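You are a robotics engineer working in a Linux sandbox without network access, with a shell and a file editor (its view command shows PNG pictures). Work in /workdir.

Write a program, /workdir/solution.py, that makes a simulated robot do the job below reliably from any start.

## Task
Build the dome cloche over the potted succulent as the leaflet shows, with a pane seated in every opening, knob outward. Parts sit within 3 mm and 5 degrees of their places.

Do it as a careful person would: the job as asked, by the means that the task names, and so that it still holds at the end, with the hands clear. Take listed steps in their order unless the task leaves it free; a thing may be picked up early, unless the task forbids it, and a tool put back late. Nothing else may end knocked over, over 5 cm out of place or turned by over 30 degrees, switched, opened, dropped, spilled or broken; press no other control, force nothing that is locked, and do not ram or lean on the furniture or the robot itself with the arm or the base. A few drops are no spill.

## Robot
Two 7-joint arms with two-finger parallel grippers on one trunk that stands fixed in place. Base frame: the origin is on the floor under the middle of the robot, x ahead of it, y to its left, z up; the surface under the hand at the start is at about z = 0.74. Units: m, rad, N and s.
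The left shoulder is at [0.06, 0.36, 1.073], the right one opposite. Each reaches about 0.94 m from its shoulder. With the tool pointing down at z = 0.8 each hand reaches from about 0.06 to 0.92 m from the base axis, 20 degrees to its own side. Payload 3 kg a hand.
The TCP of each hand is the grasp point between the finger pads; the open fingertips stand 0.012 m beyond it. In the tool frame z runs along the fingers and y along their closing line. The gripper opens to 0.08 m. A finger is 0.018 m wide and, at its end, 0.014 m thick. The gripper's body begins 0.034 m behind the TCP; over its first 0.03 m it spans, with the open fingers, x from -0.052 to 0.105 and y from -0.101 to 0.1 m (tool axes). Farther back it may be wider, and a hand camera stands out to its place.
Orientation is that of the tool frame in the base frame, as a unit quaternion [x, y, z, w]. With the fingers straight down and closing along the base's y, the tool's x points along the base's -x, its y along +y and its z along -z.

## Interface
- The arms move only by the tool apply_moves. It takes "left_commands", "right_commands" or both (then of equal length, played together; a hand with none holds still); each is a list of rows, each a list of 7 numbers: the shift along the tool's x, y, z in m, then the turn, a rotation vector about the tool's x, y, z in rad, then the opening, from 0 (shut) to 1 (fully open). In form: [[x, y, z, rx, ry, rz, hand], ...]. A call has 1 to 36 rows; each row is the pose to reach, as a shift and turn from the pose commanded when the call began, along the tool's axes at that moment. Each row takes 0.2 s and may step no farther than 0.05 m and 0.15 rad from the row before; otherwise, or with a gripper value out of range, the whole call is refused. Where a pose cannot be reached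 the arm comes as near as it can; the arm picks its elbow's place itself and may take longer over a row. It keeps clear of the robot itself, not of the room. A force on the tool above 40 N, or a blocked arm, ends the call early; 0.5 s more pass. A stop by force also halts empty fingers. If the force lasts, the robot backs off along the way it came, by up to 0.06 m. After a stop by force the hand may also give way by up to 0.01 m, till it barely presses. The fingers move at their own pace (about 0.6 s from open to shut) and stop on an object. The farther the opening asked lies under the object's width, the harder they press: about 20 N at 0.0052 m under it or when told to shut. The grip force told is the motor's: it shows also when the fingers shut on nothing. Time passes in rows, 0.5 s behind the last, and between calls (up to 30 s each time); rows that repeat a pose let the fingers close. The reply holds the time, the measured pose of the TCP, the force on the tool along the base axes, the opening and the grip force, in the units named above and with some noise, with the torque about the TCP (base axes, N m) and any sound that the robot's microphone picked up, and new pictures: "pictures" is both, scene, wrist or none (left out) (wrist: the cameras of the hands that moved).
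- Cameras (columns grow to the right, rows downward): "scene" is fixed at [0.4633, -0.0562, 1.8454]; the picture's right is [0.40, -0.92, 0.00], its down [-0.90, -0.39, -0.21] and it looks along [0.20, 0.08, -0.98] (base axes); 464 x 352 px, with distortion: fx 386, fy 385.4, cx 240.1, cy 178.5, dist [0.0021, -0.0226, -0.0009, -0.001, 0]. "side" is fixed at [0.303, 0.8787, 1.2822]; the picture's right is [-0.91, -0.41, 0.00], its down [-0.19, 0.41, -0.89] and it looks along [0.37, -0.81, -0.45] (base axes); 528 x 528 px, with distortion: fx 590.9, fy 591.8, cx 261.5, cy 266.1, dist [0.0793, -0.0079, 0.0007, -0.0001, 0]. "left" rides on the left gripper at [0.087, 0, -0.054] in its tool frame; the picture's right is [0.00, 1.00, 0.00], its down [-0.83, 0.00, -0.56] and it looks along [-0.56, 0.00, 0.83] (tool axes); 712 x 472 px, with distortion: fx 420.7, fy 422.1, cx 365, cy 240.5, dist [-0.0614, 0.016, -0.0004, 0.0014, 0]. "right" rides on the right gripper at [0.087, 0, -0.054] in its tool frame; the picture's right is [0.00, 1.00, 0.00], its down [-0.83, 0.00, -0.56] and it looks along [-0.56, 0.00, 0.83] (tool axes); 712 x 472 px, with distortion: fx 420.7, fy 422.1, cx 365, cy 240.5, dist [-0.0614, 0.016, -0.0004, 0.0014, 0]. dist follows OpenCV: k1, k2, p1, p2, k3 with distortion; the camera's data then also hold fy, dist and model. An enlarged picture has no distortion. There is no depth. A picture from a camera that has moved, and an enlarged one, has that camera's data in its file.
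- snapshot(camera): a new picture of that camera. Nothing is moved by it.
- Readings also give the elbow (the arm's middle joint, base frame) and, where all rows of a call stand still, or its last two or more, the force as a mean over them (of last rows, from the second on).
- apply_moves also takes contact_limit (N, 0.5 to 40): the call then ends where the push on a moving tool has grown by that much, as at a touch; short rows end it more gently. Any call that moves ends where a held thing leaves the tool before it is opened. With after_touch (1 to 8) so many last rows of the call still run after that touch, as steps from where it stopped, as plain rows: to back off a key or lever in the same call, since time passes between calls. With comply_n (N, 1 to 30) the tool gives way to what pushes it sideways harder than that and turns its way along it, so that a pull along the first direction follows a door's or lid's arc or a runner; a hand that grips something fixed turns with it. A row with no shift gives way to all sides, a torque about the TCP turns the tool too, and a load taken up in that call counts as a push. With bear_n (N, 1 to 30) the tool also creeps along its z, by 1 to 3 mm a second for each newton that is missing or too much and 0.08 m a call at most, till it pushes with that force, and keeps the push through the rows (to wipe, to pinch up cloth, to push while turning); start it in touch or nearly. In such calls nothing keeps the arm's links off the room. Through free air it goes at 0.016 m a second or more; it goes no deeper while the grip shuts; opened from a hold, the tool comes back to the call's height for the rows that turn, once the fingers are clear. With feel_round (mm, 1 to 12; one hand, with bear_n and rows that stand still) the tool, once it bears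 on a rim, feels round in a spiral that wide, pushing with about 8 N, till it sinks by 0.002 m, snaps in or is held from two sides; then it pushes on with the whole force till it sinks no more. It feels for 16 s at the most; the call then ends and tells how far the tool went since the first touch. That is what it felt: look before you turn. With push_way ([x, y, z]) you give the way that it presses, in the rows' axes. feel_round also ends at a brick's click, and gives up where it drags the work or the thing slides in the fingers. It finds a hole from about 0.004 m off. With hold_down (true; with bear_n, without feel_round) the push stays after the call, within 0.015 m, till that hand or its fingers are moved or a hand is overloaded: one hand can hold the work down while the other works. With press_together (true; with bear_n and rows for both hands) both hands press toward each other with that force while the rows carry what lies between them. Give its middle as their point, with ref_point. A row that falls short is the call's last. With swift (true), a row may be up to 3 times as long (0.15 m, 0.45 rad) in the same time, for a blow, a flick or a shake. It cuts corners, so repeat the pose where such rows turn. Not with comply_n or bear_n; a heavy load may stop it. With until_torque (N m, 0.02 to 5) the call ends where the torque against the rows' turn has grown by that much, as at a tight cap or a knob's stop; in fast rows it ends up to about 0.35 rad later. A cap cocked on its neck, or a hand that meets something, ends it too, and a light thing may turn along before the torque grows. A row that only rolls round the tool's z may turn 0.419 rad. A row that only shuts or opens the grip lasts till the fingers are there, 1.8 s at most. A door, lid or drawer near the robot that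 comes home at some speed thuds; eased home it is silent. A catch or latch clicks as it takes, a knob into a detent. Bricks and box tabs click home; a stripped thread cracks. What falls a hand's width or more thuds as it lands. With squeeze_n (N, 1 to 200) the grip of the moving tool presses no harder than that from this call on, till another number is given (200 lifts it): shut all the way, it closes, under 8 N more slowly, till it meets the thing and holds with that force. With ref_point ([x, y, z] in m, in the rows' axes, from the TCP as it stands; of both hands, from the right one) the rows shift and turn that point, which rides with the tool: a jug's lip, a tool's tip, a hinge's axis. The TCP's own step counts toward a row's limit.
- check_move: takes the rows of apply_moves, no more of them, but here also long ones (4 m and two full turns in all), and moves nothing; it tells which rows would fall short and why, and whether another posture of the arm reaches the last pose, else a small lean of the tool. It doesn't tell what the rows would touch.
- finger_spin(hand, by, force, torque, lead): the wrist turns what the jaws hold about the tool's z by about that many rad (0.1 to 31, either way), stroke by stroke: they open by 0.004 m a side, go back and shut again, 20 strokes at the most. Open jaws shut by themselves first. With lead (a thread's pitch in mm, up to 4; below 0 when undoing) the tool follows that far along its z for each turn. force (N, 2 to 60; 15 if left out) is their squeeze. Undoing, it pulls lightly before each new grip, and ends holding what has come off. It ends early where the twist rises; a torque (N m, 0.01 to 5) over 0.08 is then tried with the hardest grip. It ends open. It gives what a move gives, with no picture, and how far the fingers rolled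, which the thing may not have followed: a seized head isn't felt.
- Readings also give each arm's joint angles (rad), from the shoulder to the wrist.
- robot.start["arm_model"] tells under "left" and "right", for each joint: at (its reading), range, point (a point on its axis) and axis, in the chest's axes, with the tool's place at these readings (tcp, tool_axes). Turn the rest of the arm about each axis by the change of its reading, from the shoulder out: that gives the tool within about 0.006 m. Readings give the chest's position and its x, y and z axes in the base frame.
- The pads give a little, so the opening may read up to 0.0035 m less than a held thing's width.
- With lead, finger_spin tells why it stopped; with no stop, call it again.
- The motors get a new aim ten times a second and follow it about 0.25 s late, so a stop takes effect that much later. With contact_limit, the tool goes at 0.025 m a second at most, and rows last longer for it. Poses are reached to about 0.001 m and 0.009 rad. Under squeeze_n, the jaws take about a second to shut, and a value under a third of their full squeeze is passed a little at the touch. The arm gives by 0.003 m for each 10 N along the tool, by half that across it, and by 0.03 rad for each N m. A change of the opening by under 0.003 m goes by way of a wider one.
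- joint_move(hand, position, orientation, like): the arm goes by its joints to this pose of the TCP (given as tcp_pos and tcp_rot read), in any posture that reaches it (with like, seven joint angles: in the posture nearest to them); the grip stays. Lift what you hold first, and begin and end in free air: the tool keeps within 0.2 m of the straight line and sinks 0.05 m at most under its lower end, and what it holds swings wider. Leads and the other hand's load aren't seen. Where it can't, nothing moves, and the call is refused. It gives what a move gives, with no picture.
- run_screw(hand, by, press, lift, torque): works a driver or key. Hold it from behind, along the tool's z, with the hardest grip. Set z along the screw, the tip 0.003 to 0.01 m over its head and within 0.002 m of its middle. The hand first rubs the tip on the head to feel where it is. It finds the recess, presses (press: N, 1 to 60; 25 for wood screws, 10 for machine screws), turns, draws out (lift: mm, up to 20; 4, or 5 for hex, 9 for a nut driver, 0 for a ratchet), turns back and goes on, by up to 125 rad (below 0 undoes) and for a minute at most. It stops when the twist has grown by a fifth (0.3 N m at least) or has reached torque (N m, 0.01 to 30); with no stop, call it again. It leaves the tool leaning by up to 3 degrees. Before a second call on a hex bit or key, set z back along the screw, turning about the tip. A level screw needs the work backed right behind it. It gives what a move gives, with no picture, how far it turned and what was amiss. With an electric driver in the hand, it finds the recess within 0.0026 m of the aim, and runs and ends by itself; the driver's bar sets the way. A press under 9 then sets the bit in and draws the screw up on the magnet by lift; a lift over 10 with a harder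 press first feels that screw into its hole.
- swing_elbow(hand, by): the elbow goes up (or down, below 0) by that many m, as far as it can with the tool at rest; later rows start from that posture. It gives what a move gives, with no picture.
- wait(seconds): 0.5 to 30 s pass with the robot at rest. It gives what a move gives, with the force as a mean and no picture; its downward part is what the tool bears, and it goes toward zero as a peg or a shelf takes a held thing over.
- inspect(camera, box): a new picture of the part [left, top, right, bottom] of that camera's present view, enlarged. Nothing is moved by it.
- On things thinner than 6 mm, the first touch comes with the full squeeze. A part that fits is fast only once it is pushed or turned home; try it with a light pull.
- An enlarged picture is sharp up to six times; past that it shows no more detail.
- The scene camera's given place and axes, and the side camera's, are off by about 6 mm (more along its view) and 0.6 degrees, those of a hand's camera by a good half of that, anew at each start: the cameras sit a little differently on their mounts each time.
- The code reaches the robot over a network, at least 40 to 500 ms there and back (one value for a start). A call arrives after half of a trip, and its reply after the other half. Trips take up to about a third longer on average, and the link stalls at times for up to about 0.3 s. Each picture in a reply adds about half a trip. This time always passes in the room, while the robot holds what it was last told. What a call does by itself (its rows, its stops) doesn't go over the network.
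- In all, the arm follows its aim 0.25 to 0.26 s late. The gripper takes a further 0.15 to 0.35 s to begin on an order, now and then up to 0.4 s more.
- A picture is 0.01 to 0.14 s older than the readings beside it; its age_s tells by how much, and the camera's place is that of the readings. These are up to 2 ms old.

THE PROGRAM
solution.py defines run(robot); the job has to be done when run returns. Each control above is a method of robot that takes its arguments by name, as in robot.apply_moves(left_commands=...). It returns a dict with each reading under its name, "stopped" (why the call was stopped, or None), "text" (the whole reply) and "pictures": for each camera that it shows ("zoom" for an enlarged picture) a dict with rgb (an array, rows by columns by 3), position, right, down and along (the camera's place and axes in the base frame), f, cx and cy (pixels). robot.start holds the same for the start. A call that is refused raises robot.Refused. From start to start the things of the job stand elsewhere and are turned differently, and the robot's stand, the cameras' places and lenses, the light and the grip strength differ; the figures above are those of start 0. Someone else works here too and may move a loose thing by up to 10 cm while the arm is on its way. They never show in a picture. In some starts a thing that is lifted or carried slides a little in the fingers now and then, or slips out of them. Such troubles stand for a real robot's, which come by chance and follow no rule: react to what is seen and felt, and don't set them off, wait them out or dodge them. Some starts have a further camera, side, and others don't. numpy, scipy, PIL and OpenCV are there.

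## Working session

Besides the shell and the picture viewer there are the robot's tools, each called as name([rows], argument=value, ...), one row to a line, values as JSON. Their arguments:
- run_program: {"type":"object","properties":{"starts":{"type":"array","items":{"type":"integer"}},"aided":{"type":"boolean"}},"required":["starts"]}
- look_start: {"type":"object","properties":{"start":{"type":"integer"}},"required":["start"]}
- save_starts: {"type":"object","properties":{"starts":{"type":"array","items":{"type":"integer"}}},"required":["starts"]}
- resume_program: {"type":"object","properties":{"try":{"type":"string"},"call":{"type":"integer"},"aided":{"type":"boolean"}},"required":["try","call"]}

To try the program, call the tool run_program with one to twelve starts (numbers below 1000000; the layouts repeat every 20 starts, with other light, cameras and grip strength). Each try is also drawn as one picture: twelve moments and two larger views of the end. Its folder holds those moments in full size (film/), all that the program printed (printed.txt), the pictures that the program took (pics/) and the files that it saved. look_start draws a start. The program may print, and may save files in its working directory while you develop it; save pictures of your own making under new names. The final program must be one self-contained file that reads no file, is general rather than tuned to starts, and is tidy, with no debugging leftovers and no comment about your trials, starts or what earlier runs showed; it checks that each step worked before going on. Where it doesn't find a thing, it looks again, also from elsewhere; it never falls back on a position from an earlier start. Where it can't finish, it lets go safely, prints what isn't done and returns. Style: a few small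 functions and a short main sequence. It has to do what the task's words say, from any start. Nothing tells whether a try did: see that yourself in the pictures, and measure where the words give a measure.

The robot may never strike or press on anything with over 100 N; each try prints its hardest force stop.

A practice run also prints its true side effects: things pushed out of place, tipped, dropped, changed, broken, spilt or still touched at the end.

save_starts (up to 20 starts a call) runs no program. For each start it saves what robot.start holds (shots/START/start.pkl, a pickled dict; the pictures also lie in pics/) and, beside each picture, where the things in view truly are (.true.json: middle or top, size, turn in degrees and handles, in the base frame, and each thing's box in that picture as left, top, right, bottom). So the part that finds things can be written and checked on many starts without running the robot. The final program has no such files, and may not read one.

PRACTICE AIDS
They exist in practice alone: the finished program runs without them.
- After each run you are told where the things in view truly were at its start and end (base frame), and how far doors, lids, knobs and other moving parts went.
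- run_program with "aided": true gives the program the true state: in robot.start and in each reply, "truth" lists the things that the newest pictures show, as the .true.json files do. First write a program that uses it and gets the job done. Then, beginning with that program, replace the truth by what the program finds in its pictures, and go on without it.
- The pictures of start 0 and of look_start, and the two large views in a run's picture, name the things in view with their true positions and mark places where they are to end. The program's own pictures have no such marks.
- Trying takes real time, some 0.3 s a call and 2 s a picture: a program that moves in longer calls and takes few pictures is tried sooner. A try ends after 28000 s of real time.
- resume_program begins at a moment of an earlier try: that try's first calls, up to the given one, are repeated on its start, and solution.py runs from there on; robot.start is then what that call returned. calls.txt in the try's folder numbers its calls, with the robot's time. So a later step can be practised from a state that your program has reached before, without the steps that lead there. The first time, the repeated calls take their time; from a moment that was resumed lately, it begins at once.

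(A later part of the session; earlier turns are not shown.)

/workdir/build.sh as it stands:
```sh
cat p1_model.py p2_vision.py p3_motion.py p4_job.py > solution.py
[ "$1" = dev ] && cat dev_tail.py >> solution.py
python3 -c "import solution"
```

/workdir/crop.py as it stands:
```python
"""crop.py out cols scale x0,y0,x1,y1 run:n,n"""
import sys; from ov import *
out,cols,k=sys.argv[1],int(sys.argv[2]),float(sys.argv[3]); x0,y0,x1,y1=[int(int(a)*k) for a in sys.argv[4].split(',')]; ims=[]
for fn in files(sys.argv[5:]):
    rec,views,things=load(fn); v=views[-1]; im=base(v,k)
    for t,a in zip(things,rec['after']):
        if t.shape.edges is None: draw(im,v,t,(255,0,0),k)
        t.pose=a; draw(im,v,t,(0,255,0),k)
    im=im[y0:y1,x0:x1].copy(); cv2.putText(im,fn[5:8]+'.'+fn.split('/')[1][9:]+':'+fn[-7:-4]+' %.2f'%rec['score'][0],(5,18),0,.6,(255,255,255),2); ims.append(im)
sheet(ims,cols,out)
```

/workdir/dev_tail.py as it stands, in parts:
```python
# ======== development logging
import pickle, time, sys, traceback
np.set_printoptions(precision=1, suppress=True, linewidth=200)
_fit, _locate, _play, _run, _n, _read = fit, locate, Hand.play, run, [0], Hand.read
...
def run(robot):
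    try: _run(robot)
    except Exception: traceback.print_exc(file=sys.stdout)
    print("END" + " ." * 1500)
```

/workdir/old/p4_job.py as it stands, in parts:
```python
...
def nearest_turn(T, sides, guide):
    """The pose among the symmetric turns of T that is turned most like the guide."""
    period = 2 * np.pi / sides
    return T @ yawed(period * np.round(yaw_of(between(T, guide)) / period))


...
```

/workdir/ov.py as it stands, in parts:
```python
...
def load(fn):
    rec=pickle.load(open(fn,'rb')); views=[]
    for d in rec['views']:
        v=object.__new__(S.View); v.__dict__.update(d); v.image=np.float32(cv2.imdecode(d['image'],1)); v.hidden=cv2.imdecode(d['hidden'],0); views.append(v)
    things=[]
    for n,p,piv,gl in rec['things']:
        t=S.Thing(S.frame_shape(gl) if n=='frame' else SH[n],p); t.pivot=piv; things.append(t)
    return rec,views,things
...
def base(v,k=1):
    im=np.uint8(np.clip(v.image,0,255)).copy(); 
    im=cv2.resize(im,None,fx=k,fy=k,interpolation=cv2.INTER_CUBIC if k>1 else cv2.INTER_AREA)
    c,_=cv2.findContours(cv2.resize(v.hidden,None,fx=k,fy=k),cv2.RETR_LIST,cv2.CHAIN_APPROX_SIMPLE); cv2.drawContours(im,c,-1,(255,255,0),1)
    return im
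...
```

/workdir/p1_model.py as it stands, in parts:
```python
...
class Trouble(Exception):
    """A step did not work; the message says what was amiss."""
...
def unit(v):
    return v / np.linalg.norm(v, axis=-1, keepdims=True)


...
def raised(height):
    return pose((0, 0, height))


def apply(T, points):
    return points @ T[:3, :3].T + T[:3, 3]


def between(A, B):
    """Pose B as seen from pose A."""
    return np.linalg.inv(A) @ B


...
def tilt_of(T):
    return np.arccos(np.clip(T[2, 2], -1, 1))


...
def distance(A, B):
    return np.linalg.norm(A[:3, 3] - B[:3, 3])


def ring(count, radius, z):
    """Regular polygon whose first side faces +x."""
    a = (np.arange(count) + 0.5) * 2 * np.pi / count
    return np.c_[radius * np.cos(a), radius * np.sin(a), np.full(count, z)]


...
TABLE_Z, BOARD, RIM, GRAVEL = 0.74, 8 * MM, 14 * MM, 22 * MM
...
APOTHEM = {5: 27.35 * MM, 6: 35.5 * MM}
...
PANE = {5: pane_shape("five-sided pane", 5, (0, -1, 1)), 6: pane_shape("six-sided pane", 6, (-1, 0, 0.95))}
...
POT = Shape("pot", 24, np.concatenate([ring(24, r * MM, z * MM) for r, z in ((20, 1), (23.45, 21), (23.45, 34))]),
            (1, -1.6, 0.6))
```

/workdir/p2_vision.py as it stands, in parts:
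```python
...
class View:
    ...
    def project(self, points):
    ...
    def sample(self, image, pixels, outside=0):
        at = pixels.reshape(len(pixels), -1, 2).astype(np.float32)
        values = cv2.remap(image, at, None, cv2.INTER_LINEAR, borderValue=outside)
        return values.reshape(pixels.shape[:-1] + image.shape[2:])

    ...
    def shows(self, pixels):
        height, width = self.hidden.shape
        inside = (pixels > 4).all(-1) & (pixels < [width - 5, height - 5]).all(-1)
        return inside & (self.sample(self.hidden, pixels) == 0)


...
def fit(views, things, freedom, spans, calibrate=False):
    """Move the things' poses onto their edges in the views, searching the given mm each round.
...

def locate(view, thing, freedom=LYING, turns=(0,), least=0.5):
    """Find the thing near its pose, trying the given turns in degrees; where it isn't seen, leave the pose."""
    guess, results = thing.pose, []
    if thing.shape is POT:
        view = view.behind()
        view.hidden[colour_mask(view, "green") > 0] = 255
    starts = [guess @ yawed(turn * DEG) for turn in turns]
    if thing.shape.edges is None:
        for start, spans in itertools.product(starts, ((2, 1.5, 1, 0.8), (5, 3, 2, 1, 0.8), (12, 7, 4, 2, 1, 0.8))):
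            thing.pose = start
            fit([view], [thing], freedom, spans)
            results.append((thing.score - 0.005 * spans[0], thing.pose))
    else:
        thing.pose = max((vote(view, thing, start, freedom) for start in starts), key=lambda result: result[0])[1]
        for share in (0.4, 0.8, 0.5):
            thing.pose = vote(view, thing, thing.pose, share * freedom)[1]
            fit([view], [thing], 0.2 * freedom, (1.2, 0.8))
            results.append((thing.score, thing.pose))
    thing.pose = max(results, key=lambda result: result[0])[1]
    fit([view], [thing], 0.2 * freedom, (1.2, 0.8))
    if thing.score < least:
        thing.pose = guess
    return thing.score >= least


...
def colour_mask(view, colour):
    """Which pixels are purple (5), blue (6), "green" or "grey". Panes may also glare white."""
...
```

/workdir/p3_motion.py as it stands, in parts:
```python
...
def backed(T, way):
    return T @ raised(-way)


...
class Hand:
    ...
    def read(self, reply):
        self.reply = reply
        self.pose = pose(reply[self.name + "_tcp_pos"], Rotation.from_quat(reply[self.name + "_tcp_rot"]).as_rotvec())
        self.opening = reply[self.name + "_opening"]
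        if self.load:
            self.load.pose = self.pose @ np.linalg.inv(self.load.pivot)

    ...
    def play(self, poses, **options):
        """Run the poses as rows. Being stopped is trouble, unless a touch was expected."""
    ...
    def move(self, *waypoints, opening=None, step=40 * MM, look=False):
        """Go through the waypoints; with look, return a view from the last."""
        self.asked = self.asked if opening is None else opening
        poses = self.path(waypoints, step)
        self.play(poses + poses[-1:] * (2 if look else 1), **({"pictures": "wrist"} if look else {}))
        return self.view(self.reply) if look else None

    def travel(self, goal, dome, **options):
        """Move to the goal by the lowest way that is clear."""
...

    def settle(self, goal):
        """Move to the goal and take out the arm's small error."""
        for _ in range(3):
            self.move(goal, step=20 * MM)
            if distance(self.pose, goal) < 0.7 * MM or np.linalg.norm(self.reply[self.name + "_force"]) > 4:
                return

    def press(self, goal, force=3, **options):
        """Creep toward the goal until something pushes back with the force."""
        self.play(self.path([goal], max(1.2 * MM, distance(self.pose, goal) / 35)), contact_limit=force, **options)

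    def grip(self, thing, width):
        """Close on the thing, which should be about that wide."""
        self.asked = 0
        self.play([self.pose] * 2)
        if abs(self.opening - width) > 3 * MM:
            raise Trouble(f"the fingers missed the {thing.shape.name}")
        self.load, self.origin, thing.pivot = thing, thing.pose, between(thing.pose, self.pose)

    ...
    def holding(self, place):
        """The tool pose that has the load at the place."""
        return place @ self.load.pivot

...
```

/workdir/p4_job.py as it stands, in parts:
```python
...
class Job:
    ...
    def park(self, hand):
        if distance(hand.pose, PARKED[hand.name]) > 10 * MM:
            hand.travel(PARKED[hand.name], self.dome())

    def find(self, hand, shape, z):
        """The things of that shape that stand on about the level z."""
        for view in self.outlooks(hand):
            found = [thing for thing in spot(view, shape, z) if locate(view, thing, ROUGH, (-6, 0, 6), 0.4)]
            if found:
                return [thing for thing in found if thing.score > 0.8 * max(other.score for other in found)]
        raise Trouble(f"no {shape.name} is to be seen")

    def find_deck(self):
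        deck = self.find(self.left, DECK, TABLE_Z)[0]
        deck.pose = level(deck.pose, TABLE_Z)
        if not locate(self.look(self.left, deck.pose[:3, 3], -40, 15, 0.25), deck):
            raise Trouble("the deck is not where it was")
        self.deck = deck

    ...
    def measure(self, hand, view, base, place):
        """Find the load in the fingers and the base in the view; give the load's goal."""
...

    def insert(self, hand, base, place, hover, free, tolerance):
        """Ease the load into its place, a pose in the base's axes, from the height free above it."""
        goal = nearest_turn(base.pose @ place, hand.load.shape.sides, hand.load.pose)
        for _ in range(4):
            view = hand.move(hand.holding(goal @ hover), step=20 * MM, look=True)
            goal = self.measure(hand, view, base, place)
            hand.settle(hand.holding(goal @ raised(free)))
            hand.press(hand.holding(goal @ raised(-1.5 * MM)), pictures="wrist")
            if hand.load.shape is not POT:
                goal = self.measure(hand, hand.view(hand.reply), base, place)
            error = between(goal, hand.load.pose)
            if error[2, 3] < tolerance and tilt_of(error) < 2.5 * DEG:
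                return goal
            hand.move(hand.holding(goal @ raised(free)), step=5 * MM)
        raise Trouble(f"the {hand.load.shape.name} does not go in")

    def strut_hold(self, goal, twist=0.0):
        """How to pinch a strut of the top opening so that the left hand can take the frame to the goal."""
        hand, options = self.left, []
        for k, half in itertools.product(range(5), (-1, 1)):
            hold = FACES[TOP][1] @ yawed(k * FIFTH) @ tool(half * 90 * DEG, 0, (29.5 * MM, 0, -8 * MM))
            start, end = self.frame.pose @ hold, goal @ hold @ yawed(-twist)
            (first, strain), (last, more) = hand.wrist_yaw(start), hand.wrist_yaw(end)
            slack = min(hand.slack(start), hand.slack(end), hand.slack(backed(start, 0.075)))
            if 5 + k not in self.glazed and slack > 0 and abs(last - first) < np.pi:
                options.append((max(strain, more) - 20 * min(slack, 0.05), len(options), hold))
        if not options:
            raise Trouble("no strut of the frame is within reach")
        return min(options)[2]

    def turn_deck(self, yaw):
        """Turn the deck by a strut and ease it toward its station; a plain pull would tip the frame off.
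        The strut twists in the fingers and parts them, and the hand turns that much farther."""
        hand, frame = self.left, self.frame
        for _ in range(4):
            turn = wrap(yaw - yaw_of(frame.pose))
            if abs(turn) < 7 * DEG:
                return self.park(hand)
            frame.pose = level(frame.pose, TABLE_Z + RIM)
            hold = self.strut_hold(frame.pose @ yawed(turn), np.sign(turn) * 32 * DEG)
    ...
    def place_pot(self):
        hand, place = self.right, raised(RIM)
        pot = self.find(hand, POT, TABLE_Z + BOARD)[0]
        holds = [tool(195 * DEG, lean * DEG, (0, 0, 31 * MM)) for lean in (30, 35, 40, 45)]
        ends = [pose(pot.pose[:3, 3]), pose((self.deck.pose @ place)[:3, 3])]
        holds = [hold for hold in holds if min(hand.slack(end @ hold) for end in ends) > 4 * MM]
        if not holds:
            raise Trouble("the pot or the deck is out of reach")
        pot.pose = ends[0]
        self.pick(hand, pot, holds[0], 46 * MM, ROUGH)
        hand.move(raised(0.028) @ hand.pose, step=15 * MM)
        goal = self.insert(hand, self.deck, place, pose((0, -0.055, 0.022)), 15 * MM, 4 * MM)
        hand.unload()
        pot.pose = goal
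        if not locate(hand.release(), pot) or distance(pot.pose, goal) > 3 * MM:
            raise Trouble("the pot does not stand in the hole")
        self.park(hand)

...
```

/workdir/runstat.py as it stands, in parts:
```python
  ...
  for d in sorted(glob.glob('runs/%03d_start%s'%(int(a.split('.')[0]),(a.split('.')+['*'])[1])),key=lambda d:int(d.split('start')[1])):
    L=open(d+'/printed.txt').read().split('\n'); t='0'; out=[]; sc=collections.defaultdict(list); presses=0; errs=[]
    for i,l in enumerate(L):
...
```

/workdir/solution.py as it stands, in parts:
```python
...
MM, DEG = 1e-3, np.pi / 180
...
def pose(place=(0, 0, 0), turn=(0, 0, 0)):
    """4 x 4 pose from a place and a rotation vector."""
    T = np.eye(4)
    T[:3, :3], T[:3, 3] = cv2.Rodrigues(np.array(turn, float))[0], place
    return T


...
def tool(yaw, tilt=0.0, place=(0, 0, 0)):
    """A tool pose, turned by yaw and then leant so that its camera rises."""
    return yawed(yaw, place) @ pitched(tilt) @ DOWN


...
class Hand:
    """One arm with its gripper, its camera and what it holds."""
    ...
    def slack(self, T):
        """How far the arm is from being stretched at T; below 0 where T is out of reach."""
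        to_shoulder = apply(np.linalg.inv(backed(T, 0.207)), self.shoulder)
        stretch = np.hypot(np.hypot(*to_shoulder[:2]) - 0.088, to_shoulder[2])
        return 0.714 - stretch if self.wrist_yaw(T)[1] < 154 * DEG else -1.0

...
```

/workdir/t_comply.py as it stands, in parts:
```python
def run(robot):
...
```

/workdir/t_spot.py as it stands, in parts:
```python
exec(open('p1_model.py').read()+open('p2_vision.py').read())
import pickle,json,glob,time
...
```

```bash
cd /workdir
cat > truthlog.py <<'E'
"""truthlog.py run.start : lower pentagons' truth over time (azimuth rel. frame, z, yaw rel.)"""
import sys,glob,pickle,numpy as np
r,s=sys.argv[1].split('.'); last=None
for fn in sorted(glob.glob('runs/%03d_start%s/fit*.pkl'%(int(r),s))):
    rec=pickle.load(open(fn,'rb')); T=rec['truth'] or []
    d=[t for t in T if t['name']=='cloche deck']
    if not d: continue
    d=d[0]; out=[]
    for t in T:
        if 'five' in t['name'] and t['tilt']>50:
            v=np.subtract(t['centre'],d['centre']); az=(np.degrees(np.arctan2(v[1],v[0]))-d['yaw'])%360
            out.append((int(az+18)//36*36%360,round(np.hypot(*v[:2])*1e3),round(t['centre'][2]*1e3),t['tilt'],round((t['yaw']-d['yaw'])%360)))
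    key=[(o[0],o[2],o[3]) for o in sorted(out)]
    if key!=last: print(fn[-7:-4],rec.get('who','')[:22].ljust(22),sorted(out))
    last=key
E
python3 truthlog.py 10.6 | tail -22 | cut -c1-200
```

```text
001 find<calibrate<survey  []
031 measure<insert<glaze   [(252, 122, 813, 64, 172)]
033 measure<insert<glaze   [(252, 100, 801, 63, 172)]
035 glaze<attempt<run      [(252, 100, 800, 63, 172)]
046 measure<insert<glaze   [(180, 121, 813, 63, 100), (252, 101, 800, 63, 172)]
048 measure<insert<glaze   [(180, 100, 801, 64, 100), (252, 100, 800, 63, 172)]
050 glaze<attempt<run      [(180, 100, 800, 63, 100), (252, 100, 800, 63, 172)]
060 measure<insert<glaze   [(108, 121, 813, 64, 28), (180, 100, 800, 63, 100), (252, 101, 800, 63, 172)]
062 measure<insert<glaze   [(108, 99, 801, 63, 28), (180, 100, 800, 63, 99), (252, 101, 800, 63, 171)]
064 glaze<attempt<run      [(108, 99, 800, 63, 27), (180, 100, 800, 63, 99), (252, 101, 800, 63, 171)]
073 measure<insert<glaze   [(36, 121, 813, 64, 316), (108, 101, 800, 63, 28), (180, 100, 800, 63, 100), (252, 100, 800, 63, 172)]
075 measure<insert<glaze   [(36, 99, 801, 63, 316), (108, 100, 800, 63, 28), (180, 101, 800, 63, 100), (252, 100, 800, 63, 172)]
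077 glaze<attempt<run      [(36, 100, 800, 63, 316), (108, 100, 800, 63, 28), (180, 101, 800, 63, 100), (252, 100, 800, 63, 172)]
085 measure<insert<glaze   [(36, 100, 800, 63, 316), (108, 100, 800, 63, 28), (180, 100, 800, 63, 100), (252, 100, 800, 63, 172), (324, 120, 814, 63, 326)]
087 measure<insert<glaze   [(36, 100, 800, 63, 316), (108, 100, 800, 63, 28), (180, 100, 800, 63, 100), (252, 99, 800, 63, 172), (324, 99, 803, 64, 326)]
089 glaze<attempt<run      [(36, 100, 800, 63, 316), (108, 100, 800, 63, 28), (180, 100, 800, 63, 100), (252, 100, 800, 63, 172), (324, 99, 802, 63, 326)]
```

```bash
cd /workdir && sh build.sh && cat > t_reach.py <<'E'
import pickle, json, glob, numpy as np, solution as S
from solution import *
np.set_printoptions(precision=0, suppress=True, linewidth=200)
class R: pass
for s in range(20):
    r=R(); r.start=pickle.load(open('shots/%d/start.pkl'%s,'rb')); h=Hand(r,'right'); l=Hand(r,'left')
    T=json.load(open(glob.glob('shots/%d/pics/*scene*.true.json'%s)[0])); T=T if isinstance(T,list) else T.get('things',T)
    g=lambda n:[t for t in T if n in t['name']]
    d=np.array(g('deck')[0]['centre']); p=np.array(g('succ')[0]['centre']) if g('succ') else np.array([.87,-.1,0])
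    f=lambda c,z,yaw:np.array([h.slack(pose((c[0],c[1],z))@tool(yaw*DEG,le*DEG,(0,0,.031)))/MM for le in (30,40,45,50,55)])
    print(s,h.shoulder/MM,'deck',d[:2]/MM,f(d,.754,195),f(d,.754,210),'pot',p[:2]/MM,f(p,.748,195))
E
python3 t_reach.py
```

```text
0 [  60. -360. 1073.] deck [763. 124.] [19. 32. 35. 37. 38.] [23. 35. 37. 38. 36.] pot [ 886. -114.] [14. 25. 28. 28. 26.]
1 [  60. -360. 1073.] deck [794. 110.] [ 2. 15. 19. 21. 21.] [ 5. 18. 20. 21. 19.] pot [ 871. -101.] [24. 35. 38. 38. 36.]
2 [  60. -360. 1073.] deck [794.  99.] [ 8. 21. 24. 26. 27.] [11. 23. 26. 26. 25.] pot [ 875. -100.] [20. 31. 34. 34. 32.]
3 [  60. -360. 1073.] deck [796. 109.] [ 1. 14. 17. 19. 20.] [ 4. 16. 19. 20. 18.] pot [ 874. -106.] [22. 34. 37. 37. 35.]
4 [  60. -360. 1073.] deck [803. 111.] [-6.  7. 11. 13. 13.] [-2. 10. 13. 13. 12.] pot [ 881. -107.] [16. 28. 31. 31. 29.]
5 [  60. -360. 1073.] deck [803. 137.] [-20.  -7.  -3.  -1.  -0.] [-16.  -4.  -1.  -0.  -1.] pot [853. -63.] [28. 40. 42. 43. 41.]
6 [  60. -360. 1073.] deck [806.  95.] [ 1. 13. 17. 19. 19.] [ 3. 16. 18. 19. 17.] pot [878. -96.] [16. 28. 30. 30. 29.]
7 [  60. -360. 1073.] deck [809. 144.] [-29. -16. -12. -10.  -9.] [-25. -13. -10.  -9. -10.] pot [856. -75.] [29. 41. 43. 44. 42.]
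8 [  60. -360. 1073.] deck [778.  97.] [22. 35. 38. 40. 40.] [25. 37. 40. 40. 39.] pot [ 874. -106.] [22. 34. 37. 37. 35.]
9 [  60. -360. 1073.] deck [741. 142.] [26. 38. 42. 44. 45.] [30. 42. 45. 45. 44.] pot [ 883. -116.] [17. 29. 31. 31. 29.]
10 [  60. -360. 1073.] deck [769. 108.] [23. 36. 39. 41. 42.] [27. 39. 41. 42. 40.] pot [ 874. -106.] [23. 34. 37. 37. 35.]
11 [  60. -360. 1073.] deck [753. 116.] [32. 44. 47. 49. 50.] [35. 47. 50. 50. 48.] pot [ 874. -106.] [22. 34. 36. 37. 35.]
12 [  60. -360. 1073.] deck [745. 108.] [43. 55. 58. 60. 61.] [46. 58. 60. 61. 59.] pot [ 874. -106.] [23. 34. 37. 37. 35.]
13 [  60. -360. 1073.] deck [751.  90.] [48. 60. 63. 65. 65.] [51. 63. 65. 65. 63.] pot [ 874. -106.] [22. 34. 36. 37. 35.]
14 [  60. -360. 1073.] deck [769. 105.] [25. 37. 41. 43. 43.] [28. 40. 43. 43. 41.] pot [ 880. -106.] [17. 28. 31. 31. 29.]
15 [  60. -360. 1073.] deck [765. 112.] [24. 37. 40. 42. 43.] [28. 40. 42. 43. 41.] pot [ 881. -110.] [17. 29. 31. 32. 30.]
16 [  60. -360. 1073.] deck [762. 108.] [29. 41. 45. 47. 48.] [33. 44. 47. 47. 46.] pot [ 874. -106.] [23. 34. 37. 37. 35.]
17 [  60. -360. 1073.] deck [759. 100.] [36. 48. 52. 53. 54.] [39. 51. 53. 54. 52.] pot [ 874. -106.] [22. 34. 36. 37. 35.]
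18 [  60. -360. 1073.] deck [786. 113.] [ 7. 19. 23. 25. 26.] [10. 22. 25. 26. 24.] pot [870. -83.] [19. 31. 33. 34. 32.]
19 [  60. -360. 1073.] deck [754. 120.] [29. 41. 45. 47. 47.] [32. 44. 47. 47. 45.] pot [ 874. -106.] [23. 34. 37. 37. 35.]
```

```bash
cd /workdir && sed -n '14,62p' runs/010_start2/printed.txt | cut -c1-175 | grep -v "l move\|park" | head -40; grep -n "slip\|left the tool" runs/009_start2/printed.txt | cut -c1-330; grep -B4 "slipped" runs/009_start2/printed.txt | cut -c1-170; python3 crop.py v/a.png 4 1.2 200,100,540,420 10.2:13,15,17,19
```

```text
  MOUNT 9 [-2.8 -0.6  1.8] [ 1.4 -2.9 -0.5] [795.1 -99.4 748. ] y17.7 t0.0 [0.98, 1.0, 1.0, 1.0, 1.0, 1.0]
t42 r move<travel<look n8 [ 751.7 -180.8 1070.1] y175.3 t25.0 e[ 1.1 -0.2 -0.8] op79.8/0 F[0.  0.4 0.5] M0.04 q[-0.1  0.4  0.5  1.8 -0.5  0.7 -2.5] 
  LOC 10 pot ok s0.61 [875.6 -98.  745.8] y-6.0 t0.0 moved [ 1.3  2.4 -2.2] [ 0. -0. -6.] (find<place_pot)
t45 r move<travel<pick n9 [ 838.  -107.   839.8] y-165.4 t30.0 e[-1.9 -1.1  1.1] op65.0/0 F[0.  0.2 0.3] M0.02 q[ 0.   1.   0.3  1.3 -0.7  0.4 -2.6] 
  LOC 11 pot ok s1.00 [874.2 -99.7 746.9] y-0.0 t0.0 moved [-1.3 -1.6  1.2] [-0.  0. -0.] (pick<place_pot)
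t46 r move<pick<place_pot n6 [ 875.8 -100.4  779.8] y-164.8 t30.2 e[ 1.5  1.2 -0. ] op65.0/0 F[ 0.2 -0.4 -0.7] M0.01 q[ 0.1  1.3  0.4  1.  -0.7  0.4 -2.8] 
t48 r grip<pick<place_pot n2 [ 875.7 -100.3  779.8] y-164.8 t30.2 e[-0.1 -0.1 -0. ] op45.6/30 F[ 0.  -1.2  0.2] M0.01 q[ 0.1  1.3  0.4  1.  -0.7  0.4 -2.8] 
t50 r move<place_pot<attempt n3 [ 875.3 -100.1  807.2] y-164.8 t30.2 e[-0.6 -0.3  0.4] op45.6/30 F[ 0.3  0.5 -0.4] M0.04 q[ 0.1  1.2  0.4  1.  -0.7  0.5 -2.8] 
t52 r move<insert<place_pot n11 [797.   45.1 809.2] y-163.5 t29.7 e[ 1.  -0.3 -1. ] op45.6/30 F[-0.2 -0.2 -0.4] M0.03 q[ 0.3  1.2  0.3  1.1 -0.7  0.5 -2.5] 
  LOC 12 pot ok s1.00 [795.2  45.3 776.9] y1.3 t0.5 moved [-0.4  0.5  0.3] [-0.  0. -0.] (measure<insert)
  LOC 13 deck ok s1.00 [793.8  99.8 739.4] y16.9 t0.1 moved [-0.1 -0.5 -0.6] [-0.1 -0.   0.4] (measure<insert)
  ERR [ -0.3 -54.6  23.4] [ 0.1  0.5 -0.6]
t54 r move<settle<insert n4 [795.4  99.3 800.7] y-163.0 t30.3 e[-0.   0.5  0.1] op46.3/30 F[ 1.3 -0.2 -0.4] M0.02 q[ 0.4  1.3  0.3  0.9 -0.7  0.5 -2.5] 
t55 r press<insert<place_pot n14 [795.6  99.4 800.5] y-163.0 t30.3 e[  8.4   0.5 -13.9] op46.3/30 F[ 0.7 -0.2  0.8] M0.02 q[ 0.4  1.3  0.3  0.9 -0.7  0.6 -2.5] stopped in row 
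t56 r move<insert<place_pot n2 [795.3  99.7 800.5] y-162.5 t30.5 e[-0.1  0.1  0.2] op46.3/30 F[ 1.6 -0.7 -0.5] M0.07 q[ 0.4  1.3  0.3  0.9 -0.7  0.5 -2.5] 
t58 r move<insert<place_pot n5 [796.2  44.7 807.7] y-163.0 t30.2 e[-0.8 -0.2 -0.3] op46.3/29 F[-0.4 -0.1  0.1] M0.04 q[ 0.3  1.1  0.3  1.1 -0.7  0.4 -2.5] 
  LOC 14 pot ok s0.60 [795.8  44.5 775.8] y1.8 t0.1 moved [1.  0.6 0.2] [-0. -0. -0.] (measure<insert)
  LOC 15 deck ok s1.00 [793.7  99.9 739.6] y16.9 t0.1 moved [-0.   0.1  0.2] [-0. -0. -0.] (measure<insert)
  ERR [  0.3 -55.5  22.1] [-0.   0.  -0.1]
t59 r move<settle<insert n4 [794.7 100.  801.2] y-162.8 t30.4 e[ 0.8  0.3 -0.3] op46.3/30 F[ 2.1 -0.6  0.2] M0.09 q[ 0.4  1.3  0.3  0.9 -0.7  0.6 -2.5] 
t60 r move<settle<insert n2 [794.9 100.5 801. ] y-162.9 t30.0 e[ 1.  -0.1  0.1] op46.3/30 F[ 2.8 -0.8  1.8] M0.09 q[ 0.4  1.3  0.3  0.8 -0.7  0.6 -2.5] 
t61 r move<settle<insert n2 [794.4 100.6 801.2] y-162.9 t30.2 e[ 0.7 -0.3 -0.3] op46.3/30 F[4.2 0.8 1.1] M0.09 q[ 0.4  1.3  0.3  0.9 -0.7  0.6 -2.5] 
t62 r press<insert<place_pot n15 [794.6 100.9 800.4] y-162.8 t30.4 e[  8.8  -0.5 -13.7] op46.3/30 F[3.1 2.1 0. ] M0.10 q[ 0.4  1.3  0.3  0.9 -0.7  0.5 -2.5] stopped in row 5 (
t64 r move<insert<place_pot n2 [793.3  99.7 801.6] y-162.9 t30.1 e[-0.2  0.2 -1.3] op46.3/30 F[4.1 0.8 2.1] M0.11 q[ 0.4  1.3  0.3  0.9 -0.7  0.5 -2.5] 
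t65 r move<insert<place_pot n5 [795.2  44.8 808.1] y-162.9 t30.1 e[-0.4  0.2 -0.8] op46.2/30 F[-0.8 -0.2  0.3] M0.04 q[ 0.3  1.1  0.3  1.1 -0.7  0.4 -2.5] 
  LOC 16 pot ok s0.93 [795.   44.8 776.2] y1.8 t0.3 moved [ 0.3 -0.2  0.2] [ 0. -0.  0.] (measure<insert)
  LOC 17 deck ok s1.00 [793.4 100.  739.9] y16.9 t0.1 moved [-0.3  0.2  0.2] [ 0. -0.  0.] (measure<insert)
  ERR [ -0.2 -55.3  22.2] [-0.2  0.1 -0.1]
t66 r move<settle<insert n4 [793.2  99.7 801.5] y-162.7 t30.1 e[ 0.1  0.2 -0.7] op46.2/30 F[ 0.4 -1.   3.2] M0.13 q[ 0.4  1.3  0.3  0.9 -0.7  0.6 -2.5] 
t67 r move<settle<insert n2 [793.2  99.6 801.6] y-162.9 t30.2 e[ 0.1  0.2 -0.8] op46.2/31 F[-0.5 -0.3  3.8] M0.17 q[ 0.4  1.3  0.3  0.9 -0.7  0.5 -2.5] 
t68 r move<settle<insert n2 [793.5 101.1 799.8] y-162.8 t30.3 e[-0.2 -1.1  1.1] op46.2/30 F[-0.3  1.9  3.2] M0.04 q[ 0.4  1.3  0.3  0.9 -0.7  0.5 -2.5] 
t70 r press<insert<place_pot n13 [793.5 101.2 799.9] y-162.9 t30.1 e[  8.2  -1.2 -13.3] op46.2/30 F[ 0.6 -0.4  1.2] M0.06 q[ 0.4  1.3  0.3  0.9 -0.7  0.5 -2.5] stopped in row 
t71 r move<insert<place_pot n2 [793.  100.8 800.7] y-162.6 t30.2 e[-0.2 -1.   0. ] op46.2/30 F[1.6 4.2 0.9] M0.16 q[ 0.4  1.3  0.3  0.9 -0.7  0.5 -2.5] 
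t72 r move<insert<place_pot n5 [795.3  42.9 807.7] y-163.2 t30.4 e[-0.6  2.  -0.1] op46.2/29 F[0.1 0.2 3.3] M0.06 q[ 0.3  1.1  0.3  1.1 -0.8  0.4 -2.5] 
  LOC 18 pot ok s0.80 [795.5  42.9 775.4] y1.5 t0.3 moved [-0.1  0.1  0.3] [-0. -0.  0.] (measure<insert)
  LOC 19 deck ok s1.00 [793.3  99.  739.8] y16.9 t0.1 moved [-0.4 -0.9 -0.1] [0. 0. 0.] (measure<insert)
  ERR [  0.3 -56.2  21.6] [-0.1 -0.2 -0.4]
t74 r move<settle<insert n4 [792.7 100.  800.7] y-162.6 t30.1 e[-0.4 -1.1  0.2] op46.2/30 F[-0.5  1.5  1.6] M0.04 q[ 0.4  1.3  0.3  0.9 -0.7  0.5 -2.5] 
t75 r move<settle<insert n2 [794.1  98.4 801.7] y-162.6 t30.0 e[ 0.8  0.9 -0.3] op46.2/30 F[-0.7  0.7  0.9] M0.04 q[ 0.4  1.3  0.3  0.9 -0.7  0.6 -2.5] 
t76 r move<settle<insert n2 [792.5 100.2 800.5] y-163.2 t30.3 e[-0.6 -1.3  0.3] op46.2/30 F[0.1 1.  1.2] M0.04 q[ 0.4  1.3  0.3  0.9 -0.7  0.5 -2.5] 
22:t51 r move<insert<place_pot n11 [811.8  15.6 808.3] y-163.6 t30.2 e[ 6.  32.4  2.7] op0.2/24 F[-1.5  1.6  0.6] M0.16 q[ 0.2  1.2  0.3  1.1 -0.8  0.4 -2.5] stopped in row 9 (right hand): the held thing left the tool
23:Trouble: the pot slipped out of the fingers
t46 r move<pick<place_pot n6 [ 875.3 -100.6  780.3] y-164.9 t30.1 e[ 1.3  1.  -0.8] op65.0/0 F[-0.3 -0.5  1.2] M0.05 q[ 0.1  1.3  0.4  1.  -0.7  0.4 -2.8] 
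t48 r grip<pick<place_pot n2 [ 875.2 -100.5  779.5] y-164.9 t30.1 e[-0.5 -0.1  0.7] op45.9/29 F[-0.2 -0.5  0.7] M0.03 q[ 0.1  1.3  0.4  1.  -0.7  0.4 -2.8] 
t49 r move<place_pot<attempt n3 [ 875.8 -100.   808. ] y-164.9 t30.1 e[ 0.9 -0.3 -0.1] op45.9/30 F[-0.4 -0.2 -0.5] M0.01 q[ 0.1  1.2  0.4  1.  -0.7  0.5 -2.7] 
t51 r move<insert<place_pot n11 [811.8  15.6 808.3] y-163.6 t30.2 e[ 6.  32.4  2.7] op0.2/24 F[-1.5  1.6  0.6] M0.16 q[ 0.2  1.2  0.3  1.1 -0.8  0.4 -2.5] stopped in row 
Trouble: the pot slipped out of the fingers
```

View /workdir/v/a.png

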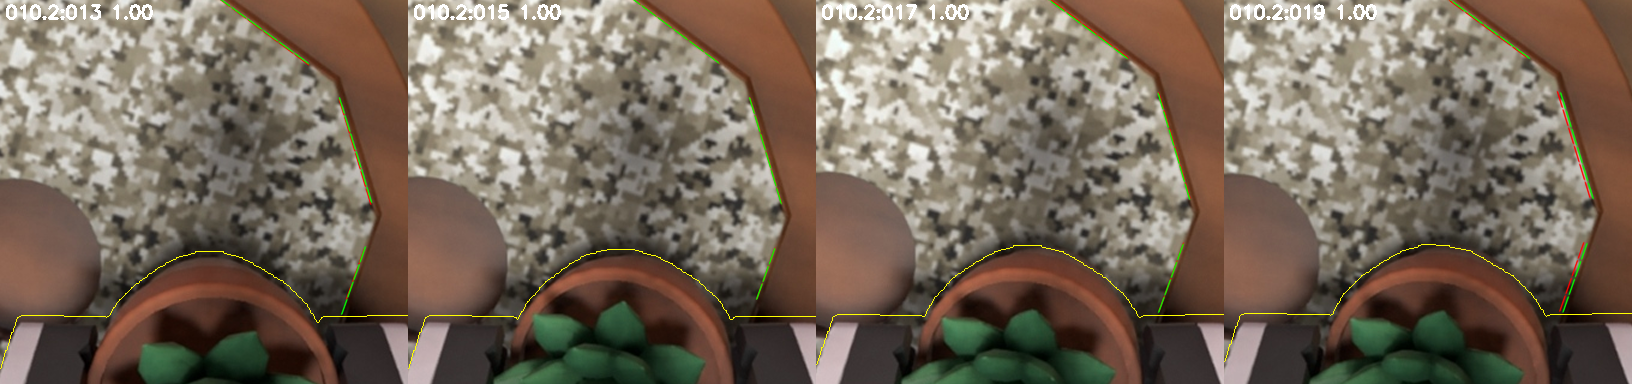

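```bash
cd /workdir && sh build.sh && cat > t_share.py <<'E'
import glob,pickle,numpy as np,collections,solution as S
from ov import load
res=collections.defaultdict(list)
for fn in sorted(glob.glob('runs/010_start*/fit*.pkl')):
    rec=pickle.load(open(fn,'rb'))
    if 'who' not in rec or 'pane' not in rec['things'][0][0] or rec['score'][0]<.4: continue
    if 'find' in rec['who'] and rec['score'][0]>.9 and hash(fn)%4: continue
    rec,(v,),(t,)=load(fn); T=rec['after'][0]; n=t.shape.sides
    px=v.project(S.apply(T,S.ring(20,0.75*S.APOTHEM[n],.003))); ok=v.shows(px)
    share=v.sample(S.colour_mask(v,n),px)[ok].mean() if ok.any() else -1
    c=T[:3,3]+T[:3,2]*.0095
    true=any(t.shape.name==u['name'] and np.linalg.norm(c-u['centre'])<.009 for u in rec['truth'])
    res[rec['who'].split('<')[0],n,true].append((round(float(share),2),round(float(rec['score'][0]),2),fn[5:8]+'.'+fn.split('/')[1][9:]+':'+fn[-7:-4]))
for k in sorted(res):
    v=sorted(res[k],reverse=not k[2]); print(k,len(v),v[:5])
E
python3 t_share.py
```

```text
('find', 5, False) 22 [(1.0, 1.0, '010.8:009'), (1.0, 1.0, '010.5:007'), (1.0, 1.0, '010.5:006'), (1.0, 1.0, '010.5:003'), (1.0, 1.0, '010.12:009')]
('find', 5, True) 77 [(0.83, 1.0, '010.10:029'), (0.88, 1.0, '010.4:023'), (0.9, 1.0, '010.3:003'), (0.91, 1.0, '010.9:078'), (0.93, 1.0, '010.3:023')]
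('find', 6, False) 1 [(1.0, 0.42, '010.10:140')]
('find', 6, True) 29 [(1.0, 1.0, '010.10:093'), (1.0, 1.0, '010.10:108'), (1.0, 1.0, '010.10:109'), (1.0, 1.0, '010.10:118'), (1.0, 1.0, '010.11:100')]
('glaze', 5, True) 55 [(1.0, 0.94, '010.10:156'), (1.0, 0.94, '010.4:162'), (1.0, 0.97, '010.3:147'), (1.0, 0.97, '010.6:153'), (1.0, 0.97, '010.8:171')]
('glaze', 6, True) 36 [(1.0, 0.98, '010.10:115'), (1.0, 0.98, '010.11:156'), (1.0, 0.98, '010.1:154'), (1.0, 0.98, '010.8:154'), (1.0, 1.0, '010.10:103')]
('measure', 5, True) 122 [(0.8, 0.84, '010.1:030'), (0.8, 0.84, '010.1:046'), (0.8, 0.89, '010.11:066'), (0.8, 0.89, '010.1:075'), (0.8, 0.89, '010.4:062')]
('measure', 6, True) 96 [(0.92, 0.89, '010.8:139'), (0.92, 0.9, '010.10:101'), (0.92, 0.9, '010.11:106'), (0.92, 0.9, '010.3:108'), (0.92, 0.93, '010.10:135')]
('pane_in', 5, False) 8 [(0.1, 0.51, '010.12:091'), (0.08, 0.51, '010.12:099'), (0.07, 0.51, '010.12:083'), (0.05, 0.51, '010.12:087'), (0.04, 0.51, '010.12:095')]
('pane_in', 6, False) 5 [(0.0, 0.76, '010.9:154'), (0.0, 0.71, '010.9:150'), (0.0, 0.71, '010.9:138'), (0.0, 0.69, '010.9:146'), (0.0, 0.67, '010.9:142')]
('pick', 5, False) 5 [(0.53, 0.6, '010.12:092'), (0.48, 0.54, '010.12:084'), (0.39, 0.54, '010.12:096'), (0.36, 0.57, '010.12:100'), (0.34, 0.51, '010.12:088')]
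('pick', 5, True) 57 [(0.73, 1.0, '010.10:085'), (0.76, 1.0, '010.10:045'), (0.79, 1.0, '010.10:059'), (0.85, 1.0, '010.4:059'), (0.86, 1.0, '010.6:072')]
('pick', 6, False) 5 [(0.0, 0.62, '010.9:139'), (0.0, 0.6, '010.9:151'), (0.0, 0.6, '010.9:147'), (0.0, 0.57, '010.9:155'), (0.0, 0.57, '010.9:143')]
('pick', 6, True) 37 [(1.0, 1.0, '010.10:098'), (1.0, 1.0, '010.10:110'), (1.0, 1.0, '010.10:121'), (1.0, 1.0, '010.10:132'), (1.0, 1.0, '010.10:142')]
```

```bash
cd /workdir && cp p*_*.py old/ 2>/dev/null; python3 - <<'E'
import re
def sub(fn,a,b):
    s=open(fn).read(); assert s.count(a)==1,(fn,a,s.count(a)); open(fn,'w').write(s.replace(a,b))
sub('p2_vision.py','''    fit([view], [thing], 0.2 * freedom, (1.2, 0.8))
    if thing.score < least:
''','''    fit([view], [thing], 0.2 * freedom, (1.2, 0.8))
    if thing.shape in PANE.values() and filled(view, thing) < 0.5:
        thing.score = 0.0
    if thing.score < least:
''')
sub('p2_vision.py','''def locate(view''','''def filled(view, pane):
    """How much of the pane's face has the pane's colour in the view."""
    pixels = view.project(apply(pane.pose, ring(20, 0.75 * APOTHEM[pane.shape.sides], 3 * MM)))
    return view.sample(colour_mask(view, pane.shape.sides), pixels).sum() / max(view.shows(pixels).sum(), 1)


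def locate(view''')
s=open('p3_motion.py').read()
a=s.index('    def settle'); b=s.index('    def press')
s=s[:a]+s[b:]
s=s.replace('''    def grip(self''','''    def bear(self, way):
        """Push gently along the way, giving way sideways, so that the load slides down a bevel."""
        self.play([self.pose] * 10, bear_n=3.5, comply_n=1, push_way=(way @ self.pose[:3, :3]).tolist(), pictures="wrist")

    def grip(self''')
open('p3_motion.py','w').write(s)
s=open('p4_job.py').read()
a=s.index('    def insert'); b=s.index('    def strut_hold')
s=s[:a]+'''    def insert(self, hand, base, place, hover, free, tolerance):
        """Ease the load into its place, a pose in the base's axes, from the height free above it."""
        goal = nearest_turn(base.pose @ place, hand.load.shape.sides, hand.load.pose)
        for _ in range(3):
            view = hand.move(hand.holding(goal @ hover), step=20 * MM, look=True)
            goal = self.measure(hand, view, base, place)
            hand.move(hand.holding(goal @ raised(free)), step=20 * MM)
            hand.press(hand.holding(goal @ raised(-1.5 * MM)), pictures="wrist")
            for first in (True, False):
                if hand.load.shape is not POT:
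                    goal = self.measure(hand, hand.view(hand.reply), base, place)
                error = between(goal, hand.load.pose)
                if error[2, 3] < tolerance and tilt_of(error) < 3 * DEG:
                    return goal
                if not first or error[2, 3] > tolerance + 3.5 * MM:
                    break
                hand.bear(-goal[:3, 2])
            hand.move(hand.holding(goal @ raised(free)), step=5 * MM)
        raise Trouble(f"the {hand.load.shape.name} does not go in")

    def draw_deck(self):
        """Draw the empty deck to its station, with the shut fingers in its hole."""
        hand, deck = self.left, self.deck
        holds = [tool(-20 * DEG, lean * DEG, (0, 0, RIM + 16 * MM)) for lean in (0, -8, -16)]
        hold = next((hold for hold in holds if hand.slack(pose(deck.pose[:3, 3]) @ hold) > 0), holds[-1])
        above = backed(pose(deck.pose[:3, 3]) @ hold, 0.075)
        if not locate(hand.travel(above, None, opening=0, look=True), deck):
            raise Trouble("the deck is not where it was")
        inside, way = pose(deck.pose[:3, 3]) @ hold, np.r_[self.station - deck.pose[:2, 3], 0]
        hand.move(raised(15 * MM) @ inside, step=20 * MM)
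        hand.press(inside)
        if distance(hand.pose, inside) > 2.5 * MM:
            raise Trouble("the fingers missed the deck's hole")
        hand.move(pose(way + 9 * MM * unit(way)) @ inside, pose(way) @ inside, step=6 * MM)
        hand.move(pose(way) @ raised(0.075) @ inside)
        self.find_deck()
        self.park(hand)

'''+s[b:]
s=s.replace('''        hand, place = self.right, raised(RIM)
        pot = self.find(hand, POT, TABLE_Z + BOARD)[0]
        holds = [tool(195 * DEG, lean * DEG, (0, 0, 31 * MM)) for lean in (30, 35, 40, 45)]
''','''        hand, place = self.right, raised(RIM)
        holds = [tool(195 * DEG, lean * DEG, (0, 0, 31 * MM)) for lean in (30, 35, 40, 45)]
        if hand.slack(pose((self.deck.pose @ place)[:3, 3]) @ holds[2]) < 5 * MM:
            self.draw_deck()
        pot = self.find(hand, POT, TABLE_Z + BOARD)[0]
''')
open('p4_job.py','w').write(s)
s=open('dev_tail.py').read()
s=s.replace("import pickle, time, sys, traceback\n","""import pickle, time, sys, traceback, builtins
_log = [None]
def print(*a):
    if _log[0] is None: _log[0] = open('log.txt', 'w')
    builtins.print(*a, file=_log[0], flush=True)
    if str(a[0]).startswith(('Trouble', 'Not done', 'The cloche', 'Traceback', 'NOTE')): builtins.print(*a)
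""")
s=s.replace("except Exception: traceback.print_exc(file=sys.stdout)","except Exception: print(traceback.format_exc())").replace('''    print("END" + " ." * 1500)\n''','')
open('dev_tail.py','w').write(s)
sub('runstat.py',"open(d+'/printed.txt')","open((glob.glob(d+'/log.txt')+[d+'/printed.txt'])[0])")
E
grep -n "" runs/010_start2/printed.txt | sed -n '/t36[0-9]/,/t392/p' | cut -c1-150 | head -24; python3 - <<'E'
import pickle
for n in (93,96,101):
    r=pickle.load(open('/workdir/runs/010_start2/fit%03d.pkl'%n,'rb')); print(n,r['who'],[(t['name'][:4],t['centre']) for t in r['truth'] if 'sided' in t['name'] and t['tilt']<5])
E
```

```text
257:t362 l move<travel<park n10 [620.9 421.  949.2] y-45.0 t0.3 e[0.1 1.3 0.8] op24.7/0 F[-0.2  0.1  0. ] M0.05 q[ 0.1  0.2 -0.2  2.1  0.1  0.8 -0.9] 
258:t364 r move<travel<look n9 [ 750.8 -181.8 1069.5] y175.1 t25.2 e[ 0.1  0.9 -0.6] op22.8/0 F[-0.8  0.4 -0.6] M0.04 q[ 1.   0.5 -0.9  1.8  0.3  0.6 
259:  LOC 93 five NO s0.37 [727.8  69.5 748. ] y-26.2 t0.0 moved [0. 0. 0.] [ 0.  0. -0.] (find<glaze)
260:  LOC 95 five NO s0.31 [642.3 -98.9 748. ] y-0.5 t0.0 moved [0. 0. 0.] [0. 0. 0.] (find<glaze)
261:t367 r move<travel<pick n9 [795.4 -99.7 839.1] y161.6 t0.0 e[-0.2 -0.2  2.2] op31.8/0 F[-0.2  0.3 -0.3] M0.04 q[ 0.6  1.1 -0.6  1.   0.6  1.1 -2.7
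262:  LOC 97 five ok s1.00 [794.8 -98.8 748.4] y161.7 t0.1 moved [ 1.1 -0.9 -1. ] [-0.  -0.1  0. ] (pick<glaze)
263:t368 r move<pick<glaze n6 [794.8 -98.7 765.6] y161.7 t0.1 e[ 0.2 -0.1 -0.6] op31.8/0 F[-0.5 -0.1  0.3] M0.05 q[ 0.6  1.3 -0.5  0.9  0.6  1.1 -2.7]
264:t370 r grip<pick<glaze n2 [794.8 -98.7 765.5] y161.7 t0.1 e[-0.   0.   0.1] op0.0/23 F[-0.1 -0.5 -0.8] M0.04 q[ 0.6  1.3 -0.5  0.9  0.6  1.1 -2.7]
265:Trouble: the fingers missed the five-sided pane
266:t371 r release<clear_hands<attempt n2 [794.8 -98.7 765.5] y161.7 t0.1 e[ 0. -0.  0.] op9.8/0 F[-0.3  0.   0.7] M0.03 q[ 0.6  1.3 -0.5  0.9  0.6  1
267:t373 r move<release<clear_hands n7 [795.5 -97.8 840.9] y161.7 t0.1 e[ 0.5 -1.1 -0.4] op9.8/0 F[ 0.6  0.4 -0.6] M0.02 q[ 0.6  1.1 -0.6  1.   0.6  1
268:t375 r move<travel<park n8 [ 619.9 -240.6  950.2] y149.9 t0.0 e[ 0.2  0.6 -0.2] op9.8/0 F[1.4 0.5 0.1] M0.05 q[ 1.1  0.4 -0.9  2.1  0.4  0.9 -2.7]
269:t378 l move<travel<look n11 [ 710.3  249.3 1067.6] y-0.2 t20.1 e[ 0.3 -0.7 -0.9] op24.7/0 F[0.4 0.1 0.9] M0.05 q[ 0.3  0.7 -0.3  1.1  0.2  1.8  0.
270:  LOC 98 fram ok s0.62 [765.6 127.6 754. ] y-36.2 t0.0 moved [-0.6 -0.5 -0. ] [0. 0. 0.] (find_dome<attempt)
271:t383 l move<travel<park n10 [619.  419.3 949.7] y-44.9 t0.1 e[ 0.2 -1.2  0.3] op24.7/0 F[0.7 0.  0.2] M0.06 q[ 0.2  0.2 -0.3  2.2  0.1  0.8 -0.9] 
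272:t387 r move<travel<pane_in n17 [585.1 128.9 814.3] y179.7 t78.2 e[-0.  -0.5 -0.9] op40.0/0 F[-0.6 -0.5  0.3] M0.02 q[ 1.9  1.7 -1.3  1.8 -0.3  0.1
273:  LOC 99 fram ok s0.80 [766.6 127.2 754. ] y-36.1 t0.0 moved [ 1.1  0.3 -0. ] [ 0.  -0.   0.2] (pane_in<glaze)
274:  LOC 100 five NO s0.34 [675.2 127.4 796.1] y179.9 t63.4 moved [ 0. -0. -0.] [-0. -0. -0.] (pane_in<glaze)
275:t391 r move<travel<look n13 [ 751.4 -180.1 1068.9] y175.3 t25.0 e[ 0.2 -0.9  0.1] op40.0/0 F[-0.6  1.   0. ] M0.02 q[ 0.5  0.3 -0.2  1.8 -0.1  0.6
276:Trouble: no five-sided pane is within reach
277:t393 r move<travel<park n8 [ 620.2 -239.8  950.2] y150.0 t0.5 e[ 0.1 -0.3 -0.2] op40.0/0 F[ 0.2  0.3 -0.4] M0.04 q[ 0.5  0.2 -0.3  2.1  0.1  0.8 -
278:t396 l move<travel<look n11 [ 710.9  250.7 1067.3] y-0.1 t20.2 e[-0.4  0.7 -0.8] op24.7/0 F[ 0.2  0.3 -1.5] M0.07 q[ 0.3  0.7 -0.2  1.1  0.2  1.8 
279:  LOC 103 fram ok s0.61 [765.4 128.4 754. ] y-36.2 t0.0 moved [-1.7  0.2 -0. ] [-0.  -0.  -0.2] (find_dome<attempt)
280:t401 l move<travel<park n10 [619.3 420.2 949.7] y-44.8 t0.5 e[ 0.6 -0.4  0.3] op24.7/0 F[ 0.6 -0.2  0.2] M0.03 q[ 0.1  0.2 -0.2  2.2  0.1  0.8 -0.
93 find<glaze<attempt [('six-', [0.638, -0.099, 0.757]), ('six-', [0.636, -0.277, 0.757]), ('six-', [0.795, -0.189, 0.757]), ('six-', [0.873, -0.278, 0.757]), ('six-', [0.715, -0.277, 0.757]), ('five', [0.795, -0.103, 0.757]), ('five', [0.874, -0.192, 0.757])]
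96 find<glaze<attempt [('six-', [0.638, -0.099, 0.757]), ('six-', [0.636, -0.277, 0.757]), ('six-', [0.795, -0.189, 0.757]), ('six-', [0.873, -0.278, 0.757]), ('six-', [0.715, -0.277, 0.757]), ('five', [0.795, -0.103, 0.757]), ('five', [0.874, -0.192, 0.757])]
101 find<glaze<attempt [('six-', [0.638, -0.099, 0.757]), ('six-', [0.636, -0.277, 0.757]), ('six-', [0.795, -0.189, 0.757]), ('six-', [0.873, -0.278, 0.757]), ('six-', [0.715, -0.277, 0.757]), ('five', [0.872, -0.09, 0.757]), ('five', [0.874, -0.192, 0.757])]
```

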